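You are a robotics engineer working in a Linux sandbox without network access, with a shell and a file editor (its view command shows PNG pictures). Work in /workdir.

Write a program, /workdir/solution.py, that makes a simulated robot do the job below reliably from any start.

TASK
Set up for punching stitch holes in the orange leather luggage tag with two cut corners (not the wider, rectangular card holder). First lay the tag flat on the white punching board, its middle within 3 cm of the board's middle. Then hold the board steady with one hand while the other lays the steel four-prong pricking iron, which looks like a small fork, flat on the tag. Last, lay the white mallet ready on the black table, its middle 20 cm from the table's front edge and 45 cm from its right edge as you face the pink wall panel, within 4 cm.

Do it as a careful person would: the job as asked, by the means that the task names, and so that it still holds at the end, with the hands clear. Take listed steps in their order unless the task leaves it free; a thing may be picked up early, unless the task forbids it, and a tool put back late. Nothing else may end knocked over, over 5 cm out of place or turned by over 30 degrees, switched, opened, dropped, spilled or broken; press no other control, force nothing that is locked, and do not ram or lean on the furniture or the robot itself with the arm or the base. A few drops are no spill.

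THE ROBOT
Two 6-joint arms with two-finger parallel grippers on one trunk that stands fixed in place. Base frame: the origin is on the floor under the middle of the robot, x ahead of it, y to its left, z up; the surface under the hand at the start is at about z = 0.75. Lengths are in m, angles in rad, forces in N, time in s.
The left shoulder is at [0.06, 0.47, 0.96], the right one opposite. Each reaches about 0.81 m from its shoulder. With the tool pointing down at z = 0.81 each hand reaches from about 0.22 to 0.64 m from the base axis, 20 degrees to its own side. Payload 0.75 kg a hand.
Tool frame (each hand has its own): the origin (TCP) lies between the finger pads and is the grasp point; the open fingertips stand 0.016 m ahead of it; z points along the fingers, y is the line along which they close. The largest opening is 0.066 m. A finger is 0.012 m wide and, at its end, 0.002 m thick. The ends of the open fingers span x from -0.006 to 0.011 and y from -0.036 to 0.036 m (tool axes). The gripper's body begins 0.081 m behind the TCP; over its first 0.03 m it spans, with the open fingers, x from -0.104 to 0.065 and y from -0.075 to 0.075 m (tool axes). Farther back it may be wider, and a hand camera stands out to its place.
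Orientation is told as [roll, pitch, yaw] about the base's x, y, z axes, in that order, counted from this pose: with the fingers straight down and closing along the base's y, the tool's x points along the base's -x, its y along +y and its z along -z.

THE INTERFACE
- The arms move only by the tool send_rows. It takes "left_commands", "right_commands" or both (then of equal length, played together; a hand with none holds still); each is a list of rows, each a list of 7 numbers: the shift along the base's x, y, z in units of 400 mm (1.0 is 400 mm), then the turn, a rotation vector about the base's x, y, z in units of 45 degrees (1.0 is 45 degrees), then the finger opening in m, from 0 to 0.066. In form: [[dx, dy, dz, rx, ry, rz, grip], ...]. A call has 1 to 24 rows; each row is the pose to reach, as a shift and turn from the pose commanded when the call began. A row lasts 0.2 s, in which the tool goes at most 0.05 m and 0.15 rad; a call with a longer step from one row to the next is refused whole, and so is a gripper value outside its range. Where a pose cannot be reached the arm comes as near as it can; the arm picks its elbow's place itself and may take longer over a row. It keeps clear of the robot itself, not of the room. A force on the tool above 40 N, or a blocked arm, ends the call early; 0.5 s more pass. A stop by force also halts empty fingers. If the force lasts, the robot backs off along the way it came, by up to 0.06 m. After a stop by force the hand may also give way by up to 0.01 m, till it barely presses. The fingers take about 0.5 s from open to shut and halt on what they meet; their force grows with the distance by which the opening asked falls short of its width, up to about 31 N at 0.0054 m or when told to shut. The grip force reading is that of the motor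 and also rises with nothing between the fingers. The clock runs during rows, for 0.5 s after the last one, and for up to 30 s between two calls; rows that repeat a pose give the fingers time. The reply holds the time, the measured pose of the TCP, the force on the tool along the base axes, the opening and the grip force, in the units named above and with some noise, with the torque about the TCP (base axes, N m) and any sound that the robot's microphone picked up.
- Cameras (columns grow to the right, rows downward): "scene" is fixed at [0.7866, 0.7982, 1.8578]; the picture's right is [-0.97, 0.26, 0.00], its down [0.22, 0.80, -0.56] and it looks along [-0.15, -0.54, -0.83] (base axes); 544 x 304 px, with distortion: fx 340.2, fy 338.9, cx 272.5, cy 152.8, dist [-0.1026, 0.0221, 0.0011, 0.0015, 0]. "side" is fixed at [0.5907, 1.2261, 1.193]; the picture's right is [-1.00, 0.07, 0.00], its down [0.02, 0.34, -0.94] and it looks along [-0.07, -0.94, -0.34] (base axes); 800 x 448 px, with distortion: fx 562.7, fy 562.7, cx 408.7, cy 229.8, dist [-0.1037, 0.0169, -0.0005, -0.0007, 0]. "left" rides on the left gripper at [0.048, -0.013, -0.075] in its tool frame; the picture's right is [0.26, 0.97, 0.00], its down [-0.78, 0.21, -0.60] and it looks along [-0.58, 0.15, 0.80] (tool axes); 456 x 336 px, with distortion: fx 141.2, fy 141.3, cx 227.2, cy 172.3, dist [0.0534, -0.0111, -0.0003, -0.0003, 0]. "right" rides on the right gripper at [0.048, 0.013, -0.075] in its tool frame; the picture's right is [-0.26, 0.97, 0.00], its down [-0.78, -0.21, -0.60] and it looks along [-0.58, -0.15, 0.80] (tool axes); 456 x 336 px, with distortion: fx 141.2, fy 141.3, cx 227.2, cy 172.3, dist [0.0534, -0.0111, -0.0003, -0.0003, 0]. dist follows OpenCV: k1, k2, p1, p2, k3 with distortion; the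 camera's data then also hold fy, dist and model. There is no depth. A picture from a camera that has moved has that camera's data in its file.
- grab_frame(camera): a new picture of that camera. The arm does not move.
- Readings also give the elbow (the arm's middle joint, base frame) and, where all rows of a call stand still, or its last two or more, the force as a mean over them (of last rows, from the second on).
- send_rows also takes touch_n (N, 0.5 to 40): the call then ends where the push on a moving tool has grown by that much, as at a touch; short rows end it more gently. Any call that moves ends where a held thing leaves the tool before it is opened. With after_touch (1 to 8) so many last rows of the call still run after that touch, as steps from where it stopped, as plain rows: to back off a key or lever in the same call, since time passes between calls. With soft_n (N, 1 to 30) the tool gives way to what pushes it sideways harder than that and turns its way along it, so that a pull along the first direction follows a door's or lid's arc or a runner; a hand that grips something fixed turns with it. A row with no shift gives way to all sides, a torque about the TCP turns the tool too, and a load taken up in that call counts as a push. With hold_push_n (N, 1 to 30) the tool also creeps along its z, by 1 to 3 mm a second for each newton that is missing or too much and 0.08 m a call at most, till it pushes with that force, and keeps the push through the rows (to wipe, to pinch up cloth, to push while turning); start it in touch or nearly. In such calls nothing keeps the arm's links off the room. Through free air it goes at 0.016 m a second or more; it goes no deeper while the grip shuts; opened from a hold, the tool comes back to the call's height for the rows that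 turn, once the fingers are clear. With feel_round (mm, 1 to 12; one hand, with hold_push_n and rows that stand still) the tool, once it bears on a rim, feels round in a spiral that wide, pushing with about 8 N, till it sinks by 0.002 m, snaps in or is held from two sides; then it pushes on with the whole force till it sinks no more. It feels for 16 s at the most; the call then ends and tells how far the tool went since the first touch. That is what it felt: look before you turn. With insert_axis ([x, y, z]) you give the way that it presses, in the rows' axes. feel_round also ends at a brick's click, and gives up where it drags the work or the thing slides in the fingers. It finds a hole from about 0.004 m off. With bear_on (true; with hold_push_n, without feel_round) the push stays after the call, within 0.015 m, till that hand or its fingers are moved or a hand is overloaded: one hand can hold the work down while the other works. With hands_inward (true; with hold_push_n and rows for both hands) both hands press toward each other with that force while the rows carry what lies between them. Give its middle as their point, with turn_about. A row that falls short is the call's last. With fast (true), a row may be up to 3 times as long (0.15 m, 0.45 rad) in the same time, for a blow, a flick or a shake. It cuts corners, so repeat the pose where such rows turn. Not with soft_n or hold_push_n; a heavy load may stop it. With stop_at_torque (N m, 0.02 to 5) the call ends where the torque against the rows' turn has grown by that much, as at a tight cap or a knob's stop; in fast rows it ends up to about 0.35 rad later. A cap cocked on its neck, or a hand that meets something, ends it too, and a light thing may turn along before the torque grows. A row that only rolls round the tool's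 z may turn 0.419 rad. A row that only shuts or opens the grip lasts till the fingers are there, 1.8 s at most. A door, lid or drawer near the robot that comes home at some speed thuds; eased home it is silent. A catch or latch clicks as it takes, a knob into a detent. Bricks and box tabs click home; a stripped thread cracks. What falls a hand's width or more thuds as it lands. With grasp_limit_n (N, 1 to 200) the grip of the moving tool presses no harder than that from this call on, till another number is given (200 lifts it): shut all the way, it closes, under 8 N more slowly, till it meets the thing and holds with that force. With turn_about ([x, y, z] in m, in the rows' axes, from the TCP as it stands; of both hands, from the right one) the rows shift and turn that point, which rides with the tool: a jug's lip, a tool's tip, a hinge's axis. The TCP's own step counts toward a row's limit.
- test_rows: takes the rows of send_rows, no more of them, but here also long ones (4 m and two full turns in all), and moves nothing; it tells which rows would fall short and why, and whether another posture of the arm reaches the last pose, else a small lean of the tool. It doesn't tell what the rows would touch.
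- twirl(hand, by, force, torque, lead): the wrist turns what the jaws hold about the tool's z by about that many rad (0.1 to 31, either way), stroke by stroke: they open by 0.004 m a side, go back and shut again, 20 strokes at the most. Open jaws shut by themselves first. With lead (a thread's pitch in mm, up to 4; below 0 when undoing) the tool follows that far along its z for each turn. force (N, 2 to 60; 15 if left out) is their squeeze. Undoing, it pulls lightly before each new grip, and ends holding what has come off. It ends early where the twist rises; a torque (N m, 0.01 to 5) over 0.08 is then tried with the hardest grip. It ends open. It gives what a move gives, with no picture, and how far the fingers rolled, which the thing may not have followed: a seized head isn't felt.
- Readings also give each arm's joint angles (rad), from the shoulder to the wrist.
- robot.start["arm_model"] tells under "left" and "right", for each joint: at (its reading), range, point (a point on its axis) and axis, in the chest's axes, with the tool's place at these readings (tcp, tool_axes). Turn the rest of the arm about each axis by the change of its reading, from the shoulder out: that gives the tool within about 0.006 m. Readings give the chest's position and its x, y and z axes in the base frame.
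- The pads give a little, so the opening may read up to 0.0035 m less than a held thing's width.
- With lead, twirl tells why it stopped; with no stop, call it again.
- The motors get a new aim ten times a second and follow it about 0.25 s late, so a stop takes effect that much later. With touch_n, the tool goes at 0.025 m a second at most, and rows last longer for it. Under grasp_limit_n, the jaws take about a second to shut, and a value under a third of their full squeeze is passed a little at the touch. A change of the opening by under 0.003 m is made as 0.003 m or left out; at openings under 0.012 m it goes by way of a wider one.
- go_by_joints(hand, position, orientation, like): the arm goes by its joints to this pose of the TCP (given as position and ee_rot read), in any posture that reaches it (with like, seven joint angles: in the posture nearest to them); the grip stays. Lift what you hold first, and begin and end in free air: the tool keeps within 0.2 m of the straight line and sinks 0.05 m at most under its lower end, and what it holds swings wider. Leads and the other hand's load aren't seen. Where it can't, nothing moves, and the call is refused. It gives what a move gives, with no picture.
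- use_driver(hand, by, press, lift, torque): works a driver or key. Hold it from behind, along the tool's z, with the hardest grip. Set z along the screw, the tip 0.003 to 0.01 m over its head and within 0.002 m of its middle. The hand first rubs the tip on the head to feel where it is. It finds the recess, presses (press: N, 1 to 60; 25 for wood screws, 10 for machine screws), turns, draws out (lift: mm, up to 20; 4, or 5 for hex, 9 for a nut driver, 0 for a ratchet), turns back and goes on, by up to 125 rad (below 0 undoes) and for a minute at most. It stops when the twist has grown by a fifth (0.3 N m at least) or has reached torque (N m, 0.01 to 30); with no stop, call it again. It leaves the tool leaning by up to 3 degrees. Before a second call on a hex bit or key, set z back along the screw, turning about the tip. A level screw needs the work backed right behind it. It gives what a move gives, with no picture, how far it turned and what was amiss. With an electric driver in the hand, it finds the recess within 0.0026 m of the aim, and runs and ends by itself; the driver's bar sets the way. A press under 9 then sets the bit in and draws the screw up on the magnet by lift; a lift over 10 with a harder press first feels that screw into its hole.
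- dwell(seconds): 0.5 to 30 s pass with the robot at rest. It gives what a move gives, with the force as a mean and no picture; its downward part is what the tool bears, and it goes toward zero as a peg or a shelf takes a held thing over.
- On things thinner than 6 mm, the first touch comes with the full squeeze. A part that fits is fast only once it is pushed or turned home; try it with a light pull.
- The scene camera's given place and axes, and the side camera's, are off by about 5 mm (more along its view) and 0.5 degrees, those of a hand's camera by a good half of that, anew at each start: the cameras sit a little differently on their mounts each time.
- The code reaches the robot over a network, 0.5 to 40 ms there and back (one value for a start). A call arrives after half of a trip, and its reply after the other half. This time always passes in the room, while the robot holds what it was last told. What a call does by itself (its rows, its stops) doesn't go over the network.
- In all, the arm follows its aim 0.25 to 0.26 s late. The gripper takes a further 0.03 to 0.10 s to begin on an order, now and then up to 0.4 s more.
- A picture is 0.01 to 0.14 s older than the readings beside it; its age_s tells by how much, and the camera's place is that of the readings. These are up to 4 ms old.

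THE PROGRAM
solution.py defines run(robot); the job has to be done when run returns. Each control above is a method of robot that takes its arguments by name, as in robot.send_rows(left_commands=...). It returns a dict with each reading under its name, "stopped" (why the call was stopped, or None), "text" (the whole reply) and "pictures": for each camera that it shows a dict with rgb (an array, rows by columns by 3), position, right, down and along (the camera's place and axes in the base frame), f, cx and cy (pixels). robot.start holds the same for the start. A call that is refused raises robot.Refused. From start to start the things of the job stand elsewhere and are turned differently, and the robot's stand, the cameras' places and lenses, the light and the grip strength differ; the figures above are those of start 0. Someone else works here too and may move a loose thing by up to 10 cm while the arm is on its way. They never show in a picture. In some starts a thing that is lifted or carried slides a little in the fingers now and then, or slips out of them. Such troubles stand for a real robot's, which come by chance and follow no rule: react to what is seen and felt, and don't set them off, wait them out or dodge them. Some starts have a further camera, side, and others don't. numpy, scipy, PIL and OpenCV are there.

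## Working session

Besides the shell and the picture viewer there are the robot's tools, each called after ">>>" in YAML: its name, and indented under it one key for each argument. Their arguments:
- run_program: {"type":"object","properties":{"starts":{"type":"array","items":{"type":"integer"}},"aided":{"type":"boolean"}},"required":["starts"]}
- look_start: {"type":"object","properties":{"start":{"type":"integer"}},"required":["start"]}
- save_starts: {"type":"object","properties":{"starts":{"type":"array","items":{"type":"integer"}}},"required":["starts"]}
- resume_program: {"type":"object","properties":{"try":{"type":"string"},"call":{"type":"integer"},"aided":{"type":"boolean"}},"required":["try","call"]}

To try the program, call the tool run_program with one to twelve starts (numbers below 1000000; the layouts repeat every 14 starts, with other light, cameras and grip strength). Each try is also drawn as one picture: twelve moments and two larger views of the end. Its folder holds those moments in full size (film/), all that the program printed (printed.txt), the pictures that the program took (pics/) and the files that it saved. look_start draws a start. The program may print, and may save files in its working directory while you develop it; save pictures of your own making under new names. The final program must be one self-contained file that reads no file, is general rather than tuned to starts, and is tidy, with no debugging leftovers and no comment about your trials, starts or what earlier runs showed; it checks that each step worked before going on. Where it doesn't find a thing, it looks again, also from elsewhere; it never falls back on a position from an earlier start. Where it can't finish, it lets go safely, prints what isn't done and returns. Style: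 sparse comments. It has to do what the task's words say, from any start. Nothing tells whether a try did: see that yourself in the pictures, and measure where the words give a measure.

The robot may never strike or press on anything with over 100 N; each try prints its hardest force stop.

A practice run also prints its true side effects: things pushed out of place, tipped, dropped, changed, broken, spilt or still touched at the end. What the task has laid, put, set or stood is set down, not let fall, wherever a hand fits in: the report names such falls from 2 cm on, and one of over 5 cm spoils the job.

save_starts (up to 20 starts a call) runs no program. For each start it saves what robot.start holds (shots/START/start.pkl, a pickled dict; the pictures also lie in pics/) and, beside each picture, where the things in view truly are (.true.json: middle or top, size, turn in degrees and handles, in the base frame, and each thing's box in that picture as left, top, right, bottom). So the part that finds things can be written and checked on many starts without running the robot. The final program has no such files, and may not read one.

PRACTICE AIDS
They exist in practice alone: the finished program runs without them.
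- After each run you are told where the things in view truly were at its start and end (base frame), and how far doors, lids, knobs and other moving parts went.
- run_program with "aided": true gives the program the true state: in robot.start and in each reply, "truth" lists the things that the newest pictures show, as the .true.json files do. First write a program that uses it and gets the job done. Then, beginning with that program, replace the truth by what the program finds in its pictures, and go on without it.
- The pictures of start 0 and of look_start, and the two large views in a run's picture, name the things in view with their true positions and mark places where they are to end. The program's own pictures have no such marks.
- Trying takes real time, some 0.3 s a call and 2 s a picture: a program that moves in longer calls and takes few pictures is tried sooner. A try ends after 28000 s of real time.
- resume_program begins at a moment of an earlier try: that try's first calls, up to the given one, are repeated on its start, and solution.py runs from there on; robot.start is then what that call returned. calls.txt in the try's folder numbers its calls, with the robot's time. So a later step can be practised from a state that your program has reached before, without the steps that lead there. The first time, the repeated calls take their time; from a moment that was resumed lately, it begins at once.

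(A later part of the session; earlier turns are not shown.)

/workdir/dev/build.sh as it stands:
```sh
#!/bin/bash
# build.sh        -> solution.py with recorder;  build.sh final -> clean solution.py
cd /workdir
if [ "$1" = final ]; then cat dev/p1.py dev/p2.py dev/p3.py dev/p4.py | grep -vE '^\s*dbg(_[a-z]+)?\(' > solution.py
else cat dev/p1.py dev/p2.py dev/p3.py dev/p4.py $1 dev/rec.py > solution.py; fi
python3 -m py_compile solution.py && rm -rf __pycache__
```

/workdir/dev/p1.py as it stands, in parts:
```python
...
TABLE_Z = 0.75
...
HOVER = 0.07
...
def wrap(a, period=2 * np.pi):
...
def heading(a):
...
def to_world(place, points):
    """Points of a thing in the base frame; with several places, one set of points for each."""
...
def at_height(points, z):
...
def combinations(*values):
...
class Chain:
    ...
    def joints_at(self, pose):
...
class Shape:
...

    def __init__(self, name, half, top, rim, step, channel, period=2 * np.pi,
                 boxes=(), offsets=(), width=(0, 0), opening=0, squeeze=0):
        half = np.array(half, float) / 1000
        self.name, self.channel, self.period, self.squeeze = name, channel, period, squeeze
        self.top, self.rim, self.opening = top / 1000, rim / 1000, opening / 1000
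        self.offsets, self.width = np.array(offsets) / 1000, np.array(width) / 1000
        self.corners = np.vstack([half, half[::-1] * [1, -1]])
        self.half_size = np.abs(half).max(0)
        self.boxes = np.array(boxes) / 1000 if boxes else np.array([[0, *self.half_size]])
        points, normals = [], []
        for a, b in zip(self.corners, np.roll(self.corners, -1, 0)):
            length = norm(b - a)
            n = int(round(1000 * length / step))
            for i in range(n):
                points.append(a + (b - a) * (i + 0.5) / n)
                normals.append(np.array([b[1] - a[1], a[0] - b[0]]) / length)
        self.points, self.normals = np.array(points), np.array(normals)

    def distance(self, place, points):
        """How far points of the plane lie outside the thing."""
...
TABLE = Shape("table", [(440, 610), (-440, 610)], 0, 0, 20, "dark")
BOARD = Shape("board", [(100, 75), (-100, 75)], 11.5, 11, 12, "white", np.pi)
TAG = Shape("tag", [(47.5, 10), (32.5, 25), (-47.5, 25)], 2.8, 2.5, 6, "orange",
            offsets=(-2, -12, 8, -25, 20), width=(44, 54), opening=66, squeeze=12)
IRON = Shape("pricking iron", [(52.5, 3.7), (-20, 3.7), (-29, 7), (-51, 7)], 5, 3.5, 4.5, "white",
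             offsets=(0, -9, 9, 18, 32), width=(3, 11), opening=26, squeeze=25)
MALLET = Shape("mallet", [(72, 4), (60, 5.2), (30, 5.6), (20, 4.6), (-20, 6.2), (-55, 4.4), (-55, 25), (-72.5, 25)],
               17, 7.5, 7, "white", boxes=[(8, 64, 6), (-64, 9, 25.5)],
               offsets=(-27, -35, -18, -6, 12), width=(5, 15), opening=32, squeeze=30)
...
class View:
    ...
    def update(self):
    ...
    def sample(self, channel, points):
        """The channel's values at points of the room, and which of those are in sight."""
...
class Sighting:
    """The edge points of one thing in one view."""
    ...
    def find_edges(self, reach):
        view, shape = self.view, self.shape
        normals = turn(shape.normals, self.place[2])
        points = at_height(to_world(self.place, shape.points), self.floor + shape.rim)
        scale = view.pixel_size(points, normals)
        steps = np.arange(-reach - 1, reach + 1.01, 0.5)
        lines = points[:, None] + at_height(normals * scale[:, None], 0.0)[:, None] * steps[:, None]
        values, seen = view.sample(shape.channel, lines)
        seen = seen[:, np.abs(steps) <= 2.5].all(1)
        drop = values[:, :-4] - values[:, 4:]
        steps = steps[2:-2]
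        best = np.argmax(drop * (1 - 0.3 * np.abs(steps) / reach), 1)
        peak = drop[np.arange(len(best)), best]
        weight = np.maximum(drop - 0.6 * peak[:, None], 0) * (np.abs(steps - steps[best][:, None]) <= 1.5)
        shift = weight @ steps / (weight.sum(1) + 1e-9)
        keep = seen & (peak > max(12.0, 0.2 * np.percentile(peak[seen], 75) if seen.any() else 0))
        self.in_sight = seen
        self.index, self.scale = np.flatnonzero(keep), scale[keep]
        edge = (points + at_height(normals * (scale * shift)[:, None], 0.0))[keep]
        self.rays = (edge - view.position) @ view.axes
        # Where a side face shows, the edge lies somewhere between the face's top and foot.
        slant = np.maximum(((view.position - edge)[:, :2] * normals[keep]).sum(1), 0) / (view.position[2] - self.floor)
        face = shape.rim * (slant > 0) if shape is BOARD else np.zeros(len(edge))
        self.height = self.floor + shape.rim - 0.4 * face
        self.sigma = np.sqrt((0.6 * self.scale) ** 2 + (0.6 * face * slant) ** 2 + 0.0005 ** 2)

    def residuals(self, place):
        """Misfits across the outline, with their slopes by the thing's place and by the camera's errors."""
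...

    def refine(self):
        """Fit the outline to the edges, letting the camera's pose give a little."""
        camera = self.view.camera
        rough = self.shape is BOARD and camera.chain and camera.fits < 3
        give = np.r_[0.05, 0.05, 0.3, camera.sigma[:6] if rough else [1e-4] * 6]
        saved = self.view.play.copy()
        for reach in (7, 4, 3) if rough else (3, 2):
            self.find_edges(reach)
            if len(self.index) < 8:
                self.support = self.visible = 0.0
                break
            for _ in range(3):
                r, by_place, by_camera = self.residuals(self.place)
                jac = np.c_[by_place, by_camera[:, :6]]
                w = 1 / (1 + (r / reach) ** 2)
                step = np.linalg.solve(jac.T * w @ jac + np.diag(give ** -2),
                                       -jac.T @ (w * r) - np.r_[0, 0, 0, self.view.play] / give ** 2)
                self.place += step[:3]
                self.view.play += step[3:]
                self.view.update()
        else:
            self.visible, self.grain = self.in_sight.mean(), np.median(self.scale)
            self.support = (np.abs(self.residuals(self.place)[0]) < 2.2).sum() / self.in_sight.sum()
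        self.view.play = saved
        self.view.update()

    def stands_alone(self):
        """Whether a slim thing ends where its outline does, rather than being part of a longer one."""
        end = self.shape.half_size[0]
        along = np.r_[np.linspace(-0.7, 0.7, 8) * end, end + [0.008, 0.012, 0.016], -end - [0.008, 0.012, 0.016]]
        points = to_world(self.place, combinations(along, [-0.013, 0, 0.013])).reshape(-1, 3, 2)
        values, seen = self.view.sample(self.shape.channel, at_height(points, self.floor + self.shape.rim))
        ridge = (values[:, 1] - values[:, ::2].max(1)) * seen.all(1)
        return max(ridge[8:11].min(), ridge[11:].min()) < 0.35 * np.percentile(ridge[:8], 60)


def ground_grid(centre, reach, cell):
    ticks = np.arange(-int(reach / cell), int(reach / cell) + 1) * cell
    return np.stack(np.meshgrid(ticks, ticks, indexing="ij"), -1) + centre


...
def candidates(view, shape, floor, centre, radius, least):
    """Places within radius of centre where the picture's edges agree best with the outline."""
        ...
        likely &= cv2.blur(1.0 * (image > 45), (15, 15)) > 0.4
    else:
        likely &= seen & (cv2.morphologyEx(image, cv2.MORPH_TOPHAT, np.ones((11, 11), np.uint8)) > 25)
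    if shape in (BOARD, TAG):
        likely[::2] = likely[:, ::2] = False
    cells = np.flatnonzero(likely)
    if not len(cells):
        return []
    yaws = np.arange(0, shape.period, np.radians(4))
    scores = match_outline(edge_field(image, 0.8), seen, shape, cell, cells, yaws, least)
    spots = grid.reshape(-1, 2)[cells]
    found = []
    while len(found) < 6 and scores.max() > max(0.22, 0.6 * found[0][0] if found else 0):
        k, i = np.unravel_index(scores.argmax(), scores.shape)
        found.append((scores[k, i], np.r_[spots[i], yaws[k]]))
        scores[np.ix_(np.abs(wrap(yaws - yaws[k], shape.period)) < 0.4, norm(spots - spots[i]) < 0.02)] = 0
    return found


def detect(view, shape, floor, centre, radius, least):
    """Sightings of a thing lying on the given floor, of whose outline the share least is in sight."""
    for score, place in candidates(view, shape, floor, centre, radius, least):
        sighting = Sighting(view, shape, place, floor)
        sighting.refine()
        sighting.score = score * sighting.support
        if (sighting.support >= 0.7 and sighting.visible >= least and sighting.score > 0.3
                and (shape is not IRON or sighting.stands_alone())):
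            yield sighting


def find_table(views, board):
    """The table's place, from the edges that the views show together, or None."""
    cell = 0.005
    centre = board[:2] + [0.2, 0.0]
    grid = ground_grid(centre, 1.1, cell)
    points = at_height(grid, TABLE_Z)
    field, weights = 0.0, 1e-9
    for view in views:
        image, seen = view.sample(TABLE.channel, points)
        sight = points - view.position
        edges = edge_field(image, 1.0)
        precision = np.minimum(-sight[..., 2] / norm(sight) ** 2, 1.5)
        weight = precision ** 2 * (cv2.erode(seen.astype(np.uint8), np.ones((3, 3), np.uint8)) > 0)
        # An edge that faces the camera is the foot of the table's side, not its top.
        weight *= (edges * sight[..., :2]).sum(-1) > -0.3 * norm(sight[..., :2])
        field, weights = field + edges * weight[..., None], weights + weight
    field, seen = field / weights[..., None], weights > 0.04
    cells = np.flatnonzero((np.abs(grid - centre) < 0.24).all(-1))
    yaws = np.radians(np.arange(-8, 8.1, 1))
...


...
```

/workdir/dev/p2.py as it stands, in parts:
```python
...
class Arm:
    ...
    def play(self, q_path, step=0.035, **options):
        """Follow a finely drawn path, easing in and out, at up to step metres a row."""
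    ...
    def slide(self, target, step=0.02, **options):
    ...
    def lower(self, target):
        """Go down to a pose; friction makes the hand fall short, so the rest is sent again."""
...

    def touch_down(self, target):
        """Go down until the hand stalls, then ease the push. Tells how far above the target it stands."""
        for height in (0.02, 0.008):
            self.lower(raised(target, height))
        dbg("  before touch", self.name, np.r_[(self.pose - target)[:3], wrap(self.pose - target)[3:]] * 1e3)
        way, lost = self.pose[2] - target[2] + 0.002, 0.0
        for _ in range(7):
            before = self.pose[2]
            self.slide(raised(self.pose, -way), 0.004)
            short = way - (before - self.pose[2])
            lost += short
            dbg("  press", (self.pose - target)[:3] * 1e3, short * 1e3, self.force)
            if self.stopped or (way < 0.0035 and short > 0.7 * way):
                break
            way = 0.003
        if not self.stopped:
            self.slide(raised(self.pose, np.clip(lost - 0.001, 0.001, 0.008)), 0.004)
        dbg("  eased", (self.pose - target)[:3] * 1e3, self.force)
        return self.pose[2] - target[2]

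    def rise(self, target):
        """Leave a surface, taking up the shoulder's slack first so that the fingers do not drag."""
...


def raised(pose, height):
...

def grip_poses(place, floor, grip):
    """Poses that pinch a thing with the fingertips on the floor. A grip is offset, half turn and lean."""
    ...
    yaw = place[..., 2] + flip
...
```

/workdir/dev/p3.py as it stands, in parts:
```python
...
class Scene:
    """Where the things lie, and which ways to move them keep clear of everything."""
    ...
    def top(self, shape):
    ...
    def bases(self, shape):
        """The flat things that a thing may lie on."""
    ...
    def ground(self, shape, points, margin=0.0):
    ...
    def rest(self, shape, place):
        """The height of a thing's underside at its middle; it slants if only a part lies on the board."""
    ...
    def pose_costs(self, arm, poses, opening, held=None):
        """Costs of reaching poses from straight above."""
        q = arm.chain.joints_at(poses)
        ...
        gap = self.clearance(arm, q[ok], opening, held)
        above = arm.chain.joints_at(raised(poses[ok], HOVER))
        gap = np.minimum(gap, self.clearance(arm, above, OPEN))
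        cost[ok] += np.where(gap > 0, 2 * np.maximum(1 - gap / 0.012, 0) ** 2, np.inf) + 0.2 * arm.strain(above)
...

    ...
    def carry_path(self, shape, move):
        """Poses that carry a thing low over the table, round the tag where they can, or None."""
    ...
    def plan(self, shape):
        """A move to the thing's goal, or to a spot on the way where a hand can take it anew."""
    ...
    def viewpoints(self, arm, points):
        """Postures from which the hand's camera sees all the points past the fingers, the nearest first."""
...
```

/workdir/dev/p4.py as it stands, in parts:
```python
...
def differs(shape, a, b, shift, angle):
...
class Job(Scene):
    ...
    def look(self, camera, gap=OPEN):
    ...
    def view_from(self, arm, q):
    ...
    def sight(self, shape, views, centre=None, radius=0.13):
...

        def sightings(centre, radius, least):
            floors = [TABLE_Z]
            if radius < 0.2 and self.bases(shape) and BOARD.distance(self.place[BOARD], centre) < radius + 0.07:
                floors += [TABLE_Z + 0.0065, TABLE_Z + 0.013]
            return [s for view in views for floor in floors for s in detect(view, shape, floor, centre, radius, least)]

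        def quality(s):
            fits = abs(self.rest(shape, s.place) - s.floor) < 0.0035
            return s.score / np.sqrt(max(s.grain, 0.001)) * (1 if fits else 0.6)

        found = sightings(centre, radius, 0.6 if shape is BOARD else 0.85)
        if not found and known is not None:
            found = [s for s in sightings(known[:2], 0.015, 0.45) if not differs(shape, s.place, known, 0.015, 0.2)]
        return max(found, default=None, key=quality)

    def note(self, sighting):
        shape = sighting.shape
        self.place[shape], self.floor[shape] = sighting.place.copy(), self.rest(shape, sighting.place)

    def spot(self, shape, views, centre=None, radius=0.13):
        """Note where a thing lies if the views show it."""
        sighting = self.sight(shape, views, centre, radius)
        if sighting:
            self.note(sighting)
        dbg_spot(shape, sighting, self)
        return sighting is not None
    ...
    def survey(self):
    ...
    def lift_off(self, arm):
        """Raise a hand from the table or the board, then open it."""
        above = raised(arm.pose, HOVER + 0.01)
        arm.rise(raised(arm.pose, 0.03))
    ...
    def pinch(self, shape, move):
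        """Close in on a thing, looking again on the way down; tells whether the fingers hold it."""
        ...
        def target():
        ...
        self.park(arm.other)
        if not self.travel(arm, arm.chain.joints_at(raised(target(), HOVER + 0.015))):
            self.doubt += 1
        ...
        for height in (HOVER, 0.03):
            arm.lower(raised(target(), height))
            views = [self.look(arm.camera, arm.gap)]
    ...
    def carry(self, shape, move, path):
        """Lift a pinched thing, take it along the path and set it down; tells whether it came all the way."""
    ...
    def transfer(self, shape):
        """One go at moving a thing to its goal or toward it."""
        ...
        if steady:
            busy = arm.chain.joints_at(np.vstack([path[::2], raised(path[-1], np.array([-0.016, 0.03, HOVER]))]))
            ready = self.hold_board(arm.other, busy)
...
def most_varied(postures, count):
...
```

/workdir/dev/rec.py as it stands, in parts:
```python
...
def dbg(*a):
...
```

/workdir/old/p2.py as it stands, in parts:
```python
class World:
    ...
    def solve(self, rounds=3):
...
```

View /tmp/m.png

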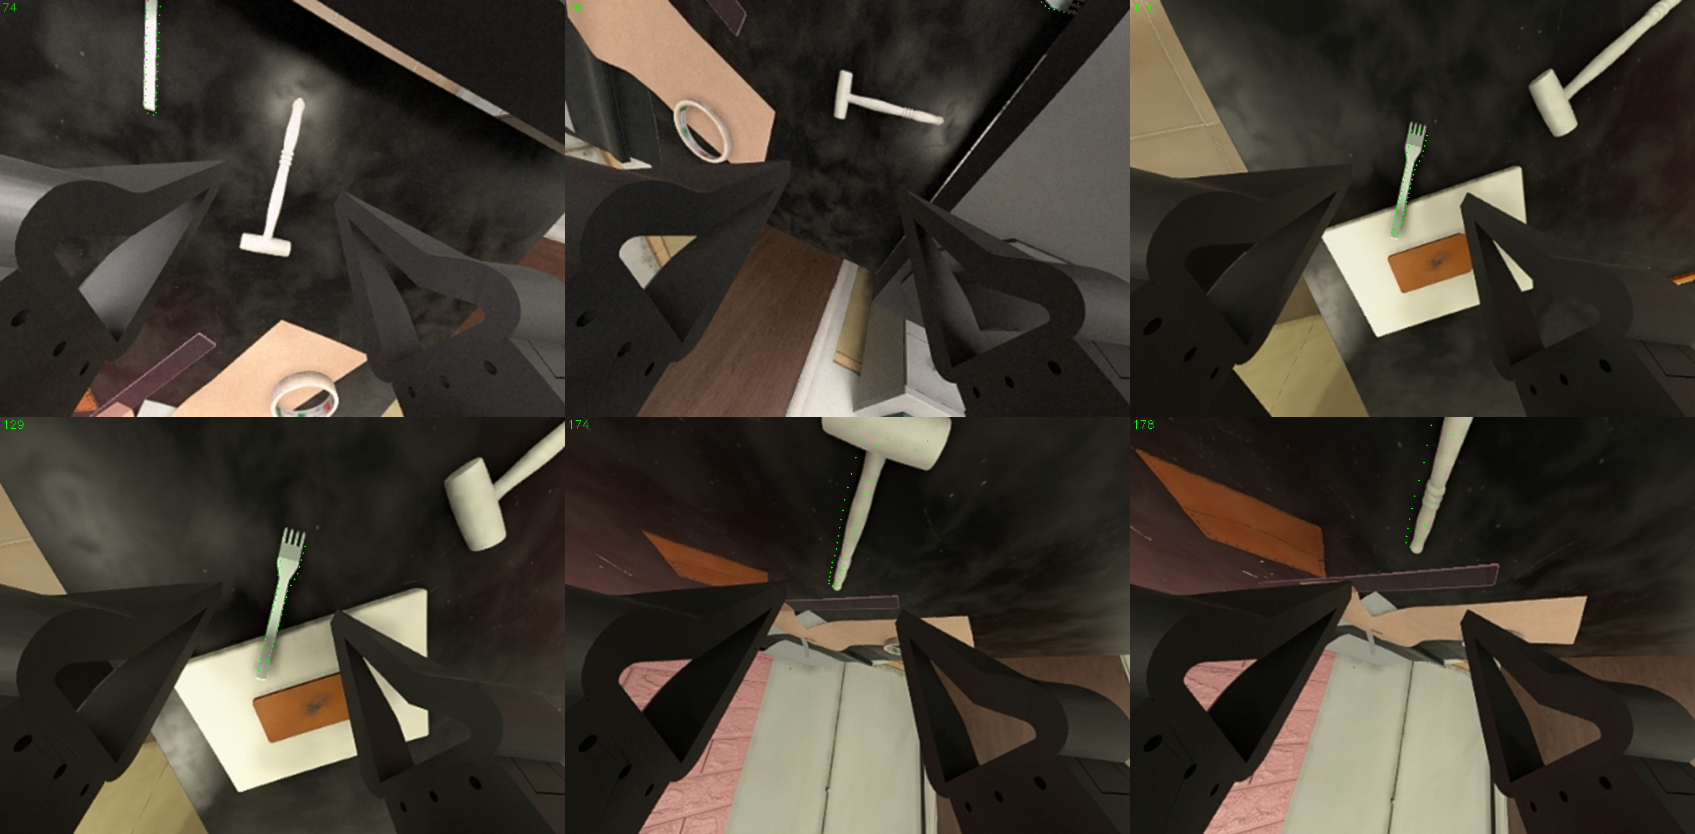

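```bash
cd /workdir/dev && cat > ed.py <<'E'
def sub(f,*pairs):
    f='/workdir/dev/'+f; s=open(f).read()
    for a,b in zip(pairs[::2],pairs[1::2]):
        assert s.count(a)==1,(f,a,s.count(a)); s=s.replace(a,b)
    open(f,'w').write(s)
def between(f,a,b,new):
    f='/workdir/dev/'+f; s=open(f).read(); i=s.index(a); j=s.index(b,i+1) if b else len(s)
    open(f,'w').write(s[:i]+new+s[j:])
E
python3 - <<'E'
from ed import *
sub('p1.py','''channel, period=2 * np.pi,
                 boxes=(),''','''channel, period=np.pi,
                 boxes=(),''',
'12, "white", np.pi)','12, "white")',
'offsets=(-2, -12, 8, -25, 20)','offsets=(0, -10, 10, -22, 22)',
'offsets=(0, -9, 9, 18, 32), width=(3, 11)','offsets=(0, -9, 9, -18, 18), width=(3, 16)',
'17, 7.5, 7, "white", boxes','17, 7.5, 7, "white", 2 * np.pi, boxes',
'np.arange(0, shape.period, np.radians(4))','np.arange(0, np.pi if shape is BOARD else 2 * np.pi, np.radians(4))',
'''np.abs(wrap(yaws - yaws[k], shape.period)) < 0.4''','''np.abs(wrap(yaws - yaws[k], len(yaws) * yaws[1])) < 0.4''',
'''        self.points, self.normals = np.array(points), np.array(normals)
''','''        self.points, self.normals = np.array(points), np.array(normals)
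        self.thirds = np.array_split(np.argsort(self.points[:, 0]), 3)
''',
'''        self.index, self.scale = np.flatnonzero(keep), scale[keep]
''','''        self.index, self.scale, self.contrast = np.flatnonzero(keep), scale[keep], peak[keep]
''')
between('p1.py','    def refine(self):','def ground_grid','''    def refine(self):
        """Fit the outline to the edges, letting the camera's pose give a little; tells whether they bear it out."""
        view = self.view
        rough = self.shape is BOARD and view.camera.chain and view.camera.fits < 3
        give = np.r_[0.05, 0.05, 0.3, view.camera.sigma[:6] if rough else [1e-4] * 6]
        saved = view.play.copy()
        fitting = np.zeros(len(self.shape.points))
        for reach in (7, 4, 3) if rough else (4, 2):
            self.find_edges(reach)
            if len(self.index) < 8:
                break
            for _ in range(3):
                r, by_place, by_camera = self.residuals(self.place)
                jac = np.c_[by_place, by_camera[:, :6]]
                w = 1 / (1 + (r / reach) ** 2)
                step = np.linalg.solve(jac.T * w @ jac + np.diag(give ** -2),
                                       -jac.T @ (w * r) - np.r_[0, 0, 0, view.play - saved] / give ** 2)
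                self.place += step[:3]
                view.play += step[3:]
                view.update()
        else:
            fitting[self.index] = np.abs(self.residuals(self.place)[0]) < 2.2
        view.play = saved
        view.update()
        if not fitting.any():
            return False
        self.visible, self.grain = self.in_sight.mean(), np.median(self.scale)
        self.support = fitting.sum() / self.in_sight.sum()
        self.score = fitting[self.index] @ (self.contrast / (self.contrast + 20)) / self.in_sight.sum()
        return (self.support >= 0.7 and self.score > 0.4
                and all(fitting[part].sum() >= 0.5 * self.in_sight[part].sum() - 1 for part in self.shape.thirds))

    def stands_alone(self):
        """Whether a slim thing ends where its outline does, rather than being part of a longer one."""
        end = self.shape.half_size[0]
        along = np.r_[np.linspace(-0.7, 0.7, 8) * end, end + [0.008, 0.012, 0.016], -end - [0.008, 0.012, 0.016]]
        points = to_world(self.place, combinations(along, [-0.013, 0, 0.013])).reshape(-1, 3, 2)
        values, seen = self.view.sample(self.shape.channel, at_height(points, self.floor + self.shape.rim))
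        around = np.median(values[:8, ::2])
        above = (values[:, 1] - around) * seen[:, 1]
        return max(above[8:11].min(), above[11:].min()) < 0.5 * np.percentile(above[:8], 60)


''')
between('p1.py','def detect(','def find_table','''def detect(view, shape, floor, rest, centre, radius, least):
    """Sightings of a thing near the given floor; rest tells the height at which it would lie at a place."""
    for place in candidates(view, shape, floor, centre, radius, least):
        height = floor
        for _ in range(2):
            rise = rest(place) - height
            place[:2] += (view.position[:2] - place[:2]) * rise / (view.position[2] - height)
            height += rise
        sighting = Sighting(view, shape, place, height)
        if sighting.refine() and sighting.visible >= least and (shape is not IRON or sighting.stands_alone()):
            yield sighting


''')
sub('p1.py','''    found = []
    while len(found) < 6 and scores.max() > max(0.22, 0.6 * found[0][0] if found else 0):''','''    found, enough = [], max(0.2, 0.55 * scores.max())
    while len(found) < 8 and scores.max() > enough:''',
'found.append((scores[k, i], np.r_[spots[i], yaws[k]]))','found.append(np.r_[spots[i], yaws[k]])')
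between('p2.py','    def touch_down','    def rise','''    def touch_down(self, target):
        """Go down until the hand stalls, pressing lightly. Tells how far above the target it stands."""
        for height in (0.02, 0.009):
            self.lower(raised(target, height))
        dbg("  before touch", self.name, np.r_[(self.pose - target)[:3], wrap(self.pose - target)[3:]] * 1e3)
        way, lost = self.pose[2] - target[2] + 0.0005, 0.0
        for _ in range(8):
            before = self.pose[2]
            self.slide(raised(self.pose, -way), 0.004)
            lost = max(lost + way - (before - self.pose[2]), 0)
            dbg("  press", (self.pose - target)[:3] * 1e3, lost * 1e3, self.force)
            if self.stopped or lost > 0.002:
                break
            way = 0.002
        if lost > 0.0035 and not self.stopped:
            self.slide(raised(self.pose, lost - 0.002), 0.004)
        return self.pose[2] - target[2]

''')
sub('p2.py','def grip_poses(','''def hovering(pose, height):
    """Above a pose, and drawn back from it if the hand leans forward, so that its camera sees the spot."""
    pose = raised(pose, height)
    pose[..., :2] += heading(pose[..., 5]) * height * np.minimum(pose[..., 4:5], 0)
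    return pose


def grip_poses(''')
sub('p3.py','raised(poses[ok], HOVER))\n        gap = np.minimum(gap','hovering(poses[ok], HOVER))\n        gap = np.minimum(gap',
'"""Costs of reaching poses from straight above."""','"""Costs of reaching poses from above."""')
between('p4.py','        def sightings(centre','    def spot(','''        def sightings(centre, radius, least):
            floor = TABLE_Z
            if radius < 0.2 and self.bases(shape) and BOARD.distance(self.place[BOARD], centre) < radius:
                floor = (self.ground(shape, centre) + TABLE_Z + BOARD.top / 2) / 2
            found = [s for view in views
                     for s in detect(view, shape, floor, lambda place: self.rest(shape, place), centre, radius, least)]
            return [s for s in found if not self.mistaken(s)]

        found = sightings(centre, radius, 0.6 if shape is BOARD else 0.85)
        if not found and known is not None:
            found = [s for s in sightings(known[:2], 0.015, 0.45) if not differs(shape, s.place, known, 0.015, 0.2)]
        return max(found, default=None, key=lambda s: s.score ** 2 / np.sqrt(max(s.grain, 0.001)))

    def mistaken(self, sighting):
        """Whether what looks like the iron is the mallet's handle."""
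        return (sighting.shape is IRON and MALLET in self.place
                and MALLET.distance(self.place[MALLET], to_world(sighting.place, IRON.points)).mean() < 0.004)

    def note(self, sighting):
        shape, place = sighting.shape, sighting.place.copy()
        if shape in self.place:
            place[2] = self.place[shape][2] + wrap(place[2] - self.place[shape][2], shape.period)
        self.place[shape], self.floor[shape] = place, self.rest(shape, place)

''')
sub('p4.py','joints_at(raised(target(), HOVER + 0.015))','joints_at(hovering(target(), HOVER + 0.015))',
'arm.lower(raised(target(), height))','arm.lower(hovering(target(), height))',
'above = raised(arm.pose, HOVER + 0.01)','above = hovering(arm.pose, HOVER + 0.01)',
'raised(path[-1], np.array([-0.016, 0.03, HOVER]))]))','raised(path[-1], -0.016), hovering(path[-1], HOVER)]))')
E
cat > x2.py <<'E'


def _work(self):
    self.survey()
    for k in range(4):
        if TAG in self.laid: break
        self.transfer(TAG)
    B=self.place[BOARD]; near=1 if abs(wrap(B[2]))<1.6 else -1
    base=Scene.goals
    def goals(shape):
        xs=[-.075*near] if shape is IRON else [.07*near]
        ys=[.01] if shape is IRON else [.03*near,.05*near]
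        c=combinations(xs,ys,np.r_[1.3,1.57,1.8,-1.3,-1.57,-1.8])
        return np.c_[to_world(B,c[:,:2]),c[:,2]+B[2],np.full(len(c),self.top(BOARD)),np.zeros(len(c))]
    self.goals=goals
    for shape in (IRON,MALLET):
        for k in range(4):
            m=self.plan(shape)
            if m is None: break
            if not self.pinch(shape,m): continue
            ok=self.carry(shape,m,self.carry_path(shape,m)); self.floor[shape]=m.goal[3]
            dbg('DATA',shape.name); self.look(m.arm.camera); m.arm.slide(raised(m.arm.pose,-.04)); self.look(m.arm.camera); m.arm.rise(raised(m.arm.pose,.05))
            if m.final or not ok: break
    dbg('DATA views')
    for arm in self.arms:
        for shape in (IRON,MALLET):
            ps=self.viewpoints(arm,self.place[shape][:2]+combinations([-.06,.06],[-.06,.06]))[:12]
            for q in most_varied(ps,2): self.view_from(arm,q)
Job.work=_work
E
./build.sh dev/x2.py
```

```text
(no output)
```

>>> run_program:
  starts: [3,8,9,10,11]
  aided: true

```text
start 3: the program ran to its end; ended at 148 s after 95 calls; force stops 0; side effects: none; picture: runs/007_start3/film.png
truly, at the start (base frame, m): leather luggage tag middle [0.291, -0.188, 0.751], turned 0.0 degrees; punching board top [0.312, 0.074, 0.761], turned -100.0 degrees; punching board middle [0.312, 0.074, 0.756], turned -10.0 degrees; four-prong pricking iron middle [0.306, 0.254, 0.752], turned -45.0 degrees; mallet middle [0.359, 0.458, 0.757], turned 40.0 degrees; black work table top [0.61, 0.058, 0.75], turned -90.0 degrees; clear ruler middle [0.65, 0.262, 0.752], turned 151.0 degrees; lining cloth middle [0.652, 0.394, 0.756], its own corners [[0.49, 0.576, 0.75], [0.461, 0.42, 0.75], [0.722, 0.212, 0.751], [0.817, 0.415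, 0.756]], 100% lying open; leather card holder middle [0.656, 0.168, 0.751], turned -69.0 degrees; double-sided tape roll middle [0.591, 0.506, 0.758], turned -90.0 degrees; pencil middle [0.674, -0.038, 0.754], turned -176.0 degrees
truly, at the end (base frame, m): leather luggage tag middle [0.291, -0.188, 0.751], turned 0.0 degrees; punching board top [0.312, 0.074, 0.761], turned -100.0 degrees; punching board middle [0.312, 0.074, 0.756], turned -10.0 degrees; four-prong pricking iron middle [0.306, 0.254, 0.752], turned -45.0 degrees; mallet middle [0.359, 0.458, 0.757], turned 40.0 degrees; black work table top [0.61, 0.058, 0.75], turned -90.0 degrees; double-sided tape roll middle [0.591, 0.506, 0.758], turned -90.0 degrees; lining cloth middle [0.652, 0.394, 0.756], its own corners [[0.49, 0.576, 0.75], [0.461, 0.42, 0.75], [0.722, 0.212, 0.751], [0.817, 0.415, 0.756]], 100% lying open; metal bowl middle [0.67, -0.318, 0.771], turned -90.0 degrees; clear ruler middle [0.65, 0.262, 0.752], turned 151.0 degrees
Stopped: the board is not seen well enough
Not done: the tag does not lie in the middle of the board; the pricking iron has not been laid on the tag with the board held steady; the mallet has not been laid at its place on the table.

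start 8: the program ran to its end; ended at 286 s after 170 calls; force stops 0; side effects: none; picture: runs/007_start8/film.png
truly, at the start (base frame, m): leather luggage tag middle [0.273, -0.149, 0.751], turned 0.0 degrees; punching board top [0.389, 0.015, 0.761], turned 80.0 degrees; punching board middle [0.389, 0.015, 0.756], turned 170.0 degrees; four-prong pricking iron middle [0.468, 0.187, 0.752], turned 67.0 degrees; mallet middle [0.31, 0.241, 0.757], turned -140.0 degrees; black work table top [0.66, 0.008, 0.75], turned -90.0 degrees; clear ruler middle [0.7, 0.212, 0.752], turned 151.0 degrees; lining cloth middle [0.702, 0.344, 0.756], its own corners [[0.54, 0.526, 0.75], [0.511, 0.37, 0.75], [0.772, 0.162, 0.751], [0.868, 0.365, 0.756]], 100% lying open; leather card holder middle [0.706, 0.117, 0.751], turned -69.0 degrees; double-sided tape roll middle [0.641, 0.456, 0.758], turned -90.0 degrees
truly, at the end (base frame, m): leather luggage tag middle [0.387, 0.013, 0.763], turned 5.0 degrees; punching board top [0.389, 0.014, 0.761], turned 80.0 degrees; punching board middle [0.389, 0.014, 0.756], turned 170.0 degrees; four-prong pricking iron middle [0.314, 0.017, 0.764], turned 66.0 degrees; mallet middle [0.467, 0.051, 0.773], turned -87.0 degrees; black work table top [0.66, 0.008, 0.75], turned -90.0 degrees; double-sided tape roll middle [0.641, 0.456, 0.758], turned -90.0 degrees; lining cloth middle [0.702, 0.344, 0.756], its own corners [[0.54, 0.526, 0.75], [0.511, 0.37, 0.75], [0.772, 0.162, 0.751], [0.868, 0.365, 0.756]], 100% lying open; metal bowl middle [0.72, -0.368, 0.771], turned -90.0 degrees
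Not done: the pricking iron has not been laid on the tag with the board held steady; the mallet has not been laid at its place on the table.

start 9: the program ran to its end; ended at 244 s after 144 calls; force stops 0; side effects: none; picture: runs/007_start9/film.png
truly, at the start (base frame, m): leather luggage tag middle [0.308, -0.137, 0.751], turned 0.0 degrees; punching board top [0.358, 0.079, 0.761], turned 82.0 degrees; punching board middle [0.358, 0.079, 0.756], turned 172.0 degrees; four-prong pricking iron middle [0.248, 0.212, 0.752], turned -154.0 degrees; mallet middle [0.494, 0.343, 0.757], turned 24.0 degrees; black work table top [0.61, 0.058, 0.75], turned -90.0 degrees; clear ruler middle [0.65, 0.262, 0.752], turned 151.0 degrees; leather card holder middle [0.656, 0.167, 0.751], turned -69.0 degrees; lining cloth middle [0.652, 0.394, 0.756], its own corners [[0.49, 0.576, 0.75], [0.461, 0.42, 0.75], [0.722, 0.212, 0.751], [0.818, 0.415, 0.756]], 100% lying open; double-sided tape roll middle [0.591, 0.506, 0.758], turned -90.0 degrees; pencil middle [0.674, -0.038, 0.754], turned -176.0 degrees
truly, at the end (base frame, m): leather luggage tag middle [0.351, 0.075, 0.763], turned -97.0 degrees; punching board top [0.355, 0.08, 0.761], turned 82.0 degrees; punching board middle [0.355, 0.08, 0.756], turned 172.0 degrees; four-prong pricking iron middle [0.283, 0.078, 0.764], turned -114.0 degrees; mallet middle [0.436, 0.121, 0.768], turned 68.0 degrees; black work table top [0.61, 0.058, 0.75], turned -90.0 degrees; double-sided tape roll middle [0.591, 0.506, 0.758], turned -90.0 degrees; lining cloth middle [0.652, 0.394, 0.756], its own corners [[0.49, 0.576, 0.75], [0.461, 0.42, 0.75], [0.722, 0.212, 0.751], [0.818, 0.415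, 0.756]], 100% lying open; metal bowl middle [0.67, -0.318, 0.771], turned -90.0 degrees; clear ruler middle [0.65, 0.26, 0.752], turned 151.0 degrees
Not done: the pricking iron has not been laid on the tag with the board held steady; the mallet has not been laid at its place on the table.

start 10: the program ran to its end; ended at 292 s after 176 calls; force stops 0; side effects: none; picture: runs/007_start10/film.png
truly, at the start (base frame, m): leather luggage tag middle [0.316, -0.275, 0.751], turned 0.0 degrees; punching board top [0.334, -0.035, 0.761], turned -94.0 degrees; punching board middle [0.334, -0.035, 0.756], turned -4.0 degrees; four-prong pricking iron middle [0.398, 0.099, 0.752], turned 44.0 degrees; mallet middle [0.277, 0.146, 0.757], turned 122.0 degrees; black work table top [0.61, -0.042, 0.75], turned -90.0 degrees; metal bowl middle [0.67, -0.418, 0.771], turned -90.0 degrees; pencil middle [0.674, -0.138, 0.754], turned -176.0 degrees; thread reel middle [0.735, -0.193, 0.765], turned -115.0 degrees
truly, at the end (base frame, m): leather luggage tag middle [0.336, -0.035, 0.763], turned -18.0 degrees; punching board top [0.338, -0.034, 0.761], turned -93.0 degrees; punching board middle [0.338, -0.034, 0.756], turned -3.0 degrees; four-prong pricking iron middle [0.261, -0.04, 0.764], turned 73.0 degrees; mallet middle [0.407, 0.014, 0.773], turned -111.0 degrees; black work table top [0.61, -0.042, 0.75], turned -90.0 degrees; double-sided tape roll middle [0.591, 0.406, 0.758], turned -90.0 degrees; lining cloth middle [0.652, 0.294, 0.756], its own corners [[0.49, 0.476, 0.75], [0.461, 0.32, 0.75], [0.722, 0.112, 0.751], [0.818, 0.315, 0.756]], 100% lying open; metal bowl middle [0.67, -0.418, 0.771], turned -90.0 degrees
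Not done: the pricking iron has not been laid on the tag with the board held steady; the mallet has not been laid at its place on the table.

start 11: the program ran to its end; ended at 285 s after 164 calls; force stops 0; side effects: none; picture: runs/007_start11/film.png
truly, at the start (base frame, m): leather luggage tag middle [0.263, -0.147, 0.751], turned 0.0 degrees; punching board top [0.37, 0.06, 0.761], turned -90.0 degrees; punching board middle [0.37, 0.06, 0.756], turned 0.0 degrees; four-prong pricking iron middle [0.314, 0.183, 0.752], turned 23.0 degrees; mallet middle [0.368, 0.355, 0.757], turned 120.0 degrees; black work table top [0.61, 0.058, 0.75], turned -90.0 degrees; tape backing scrap middle [0.638, -0.051, 0.75], its own corners [[0.621, -0.05, 0.75], [0.623, -0.058, 0.75], [0.652, -0.053, 0.75], [0.65, -0.046, 0.75]], 100% lying open; pencil middle [0.674, -0.038, 0.754], turned -176.0 degrees; metal bowl middle [0.67, -0.318, 0.771], turned -90.0 degrees; thread reel middle [0.735, -0.093, 0.765], turned -115.0 degrees; knotted trimming middle [0.731, -0.056, 0.752], turned -90.0 degrees; leather card holder middle [0.656, 0.167, 0.751], turned -69.0 degrees; clear ruler middle [0.65, 0.262, 0.752], turned 151.0 degrees
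truly, at the end (base frame, m): leather luggage tag middle [0.369, 0.063, 0.763], turned 0.0 degrees; punching board top [0.368, 0.063, 0.761], turned -91.0 degrees; punching board middle [0.368, 0.063, 0.756], turned -1.0 degrees; four-prong pricking iron middle [0.295, 0.073, 0.764], turned 74.0 degrees; mallet middle [0.442, 0.115, 0.768], turned 75.0 degrees; black work table top [0.61, 0.058, 0.75], turned -90.0 degrees; double-sided tape roll middle [0.591, 0.506, 0.758], turned -90.0 degrees; lining cloth middle [0.652, 0.394, 0.756], its own corners [[0.49, 0.576, 0.75], [0.461, 0.42, 0.75], [0.722, 0.212, 0.751], [0.818, 0.415, 0.756]], 100% lying open; metal bowl middle [0.67, -0.318, 0.771], turned -90.0 degrees; clear ruler middle [0.65, 0.262, 0.752], turned 151.0 degrees
Not done: the pricking iron has not been laid on the tag with the board held steady; the mallet has not been laid at its place on the table.
```

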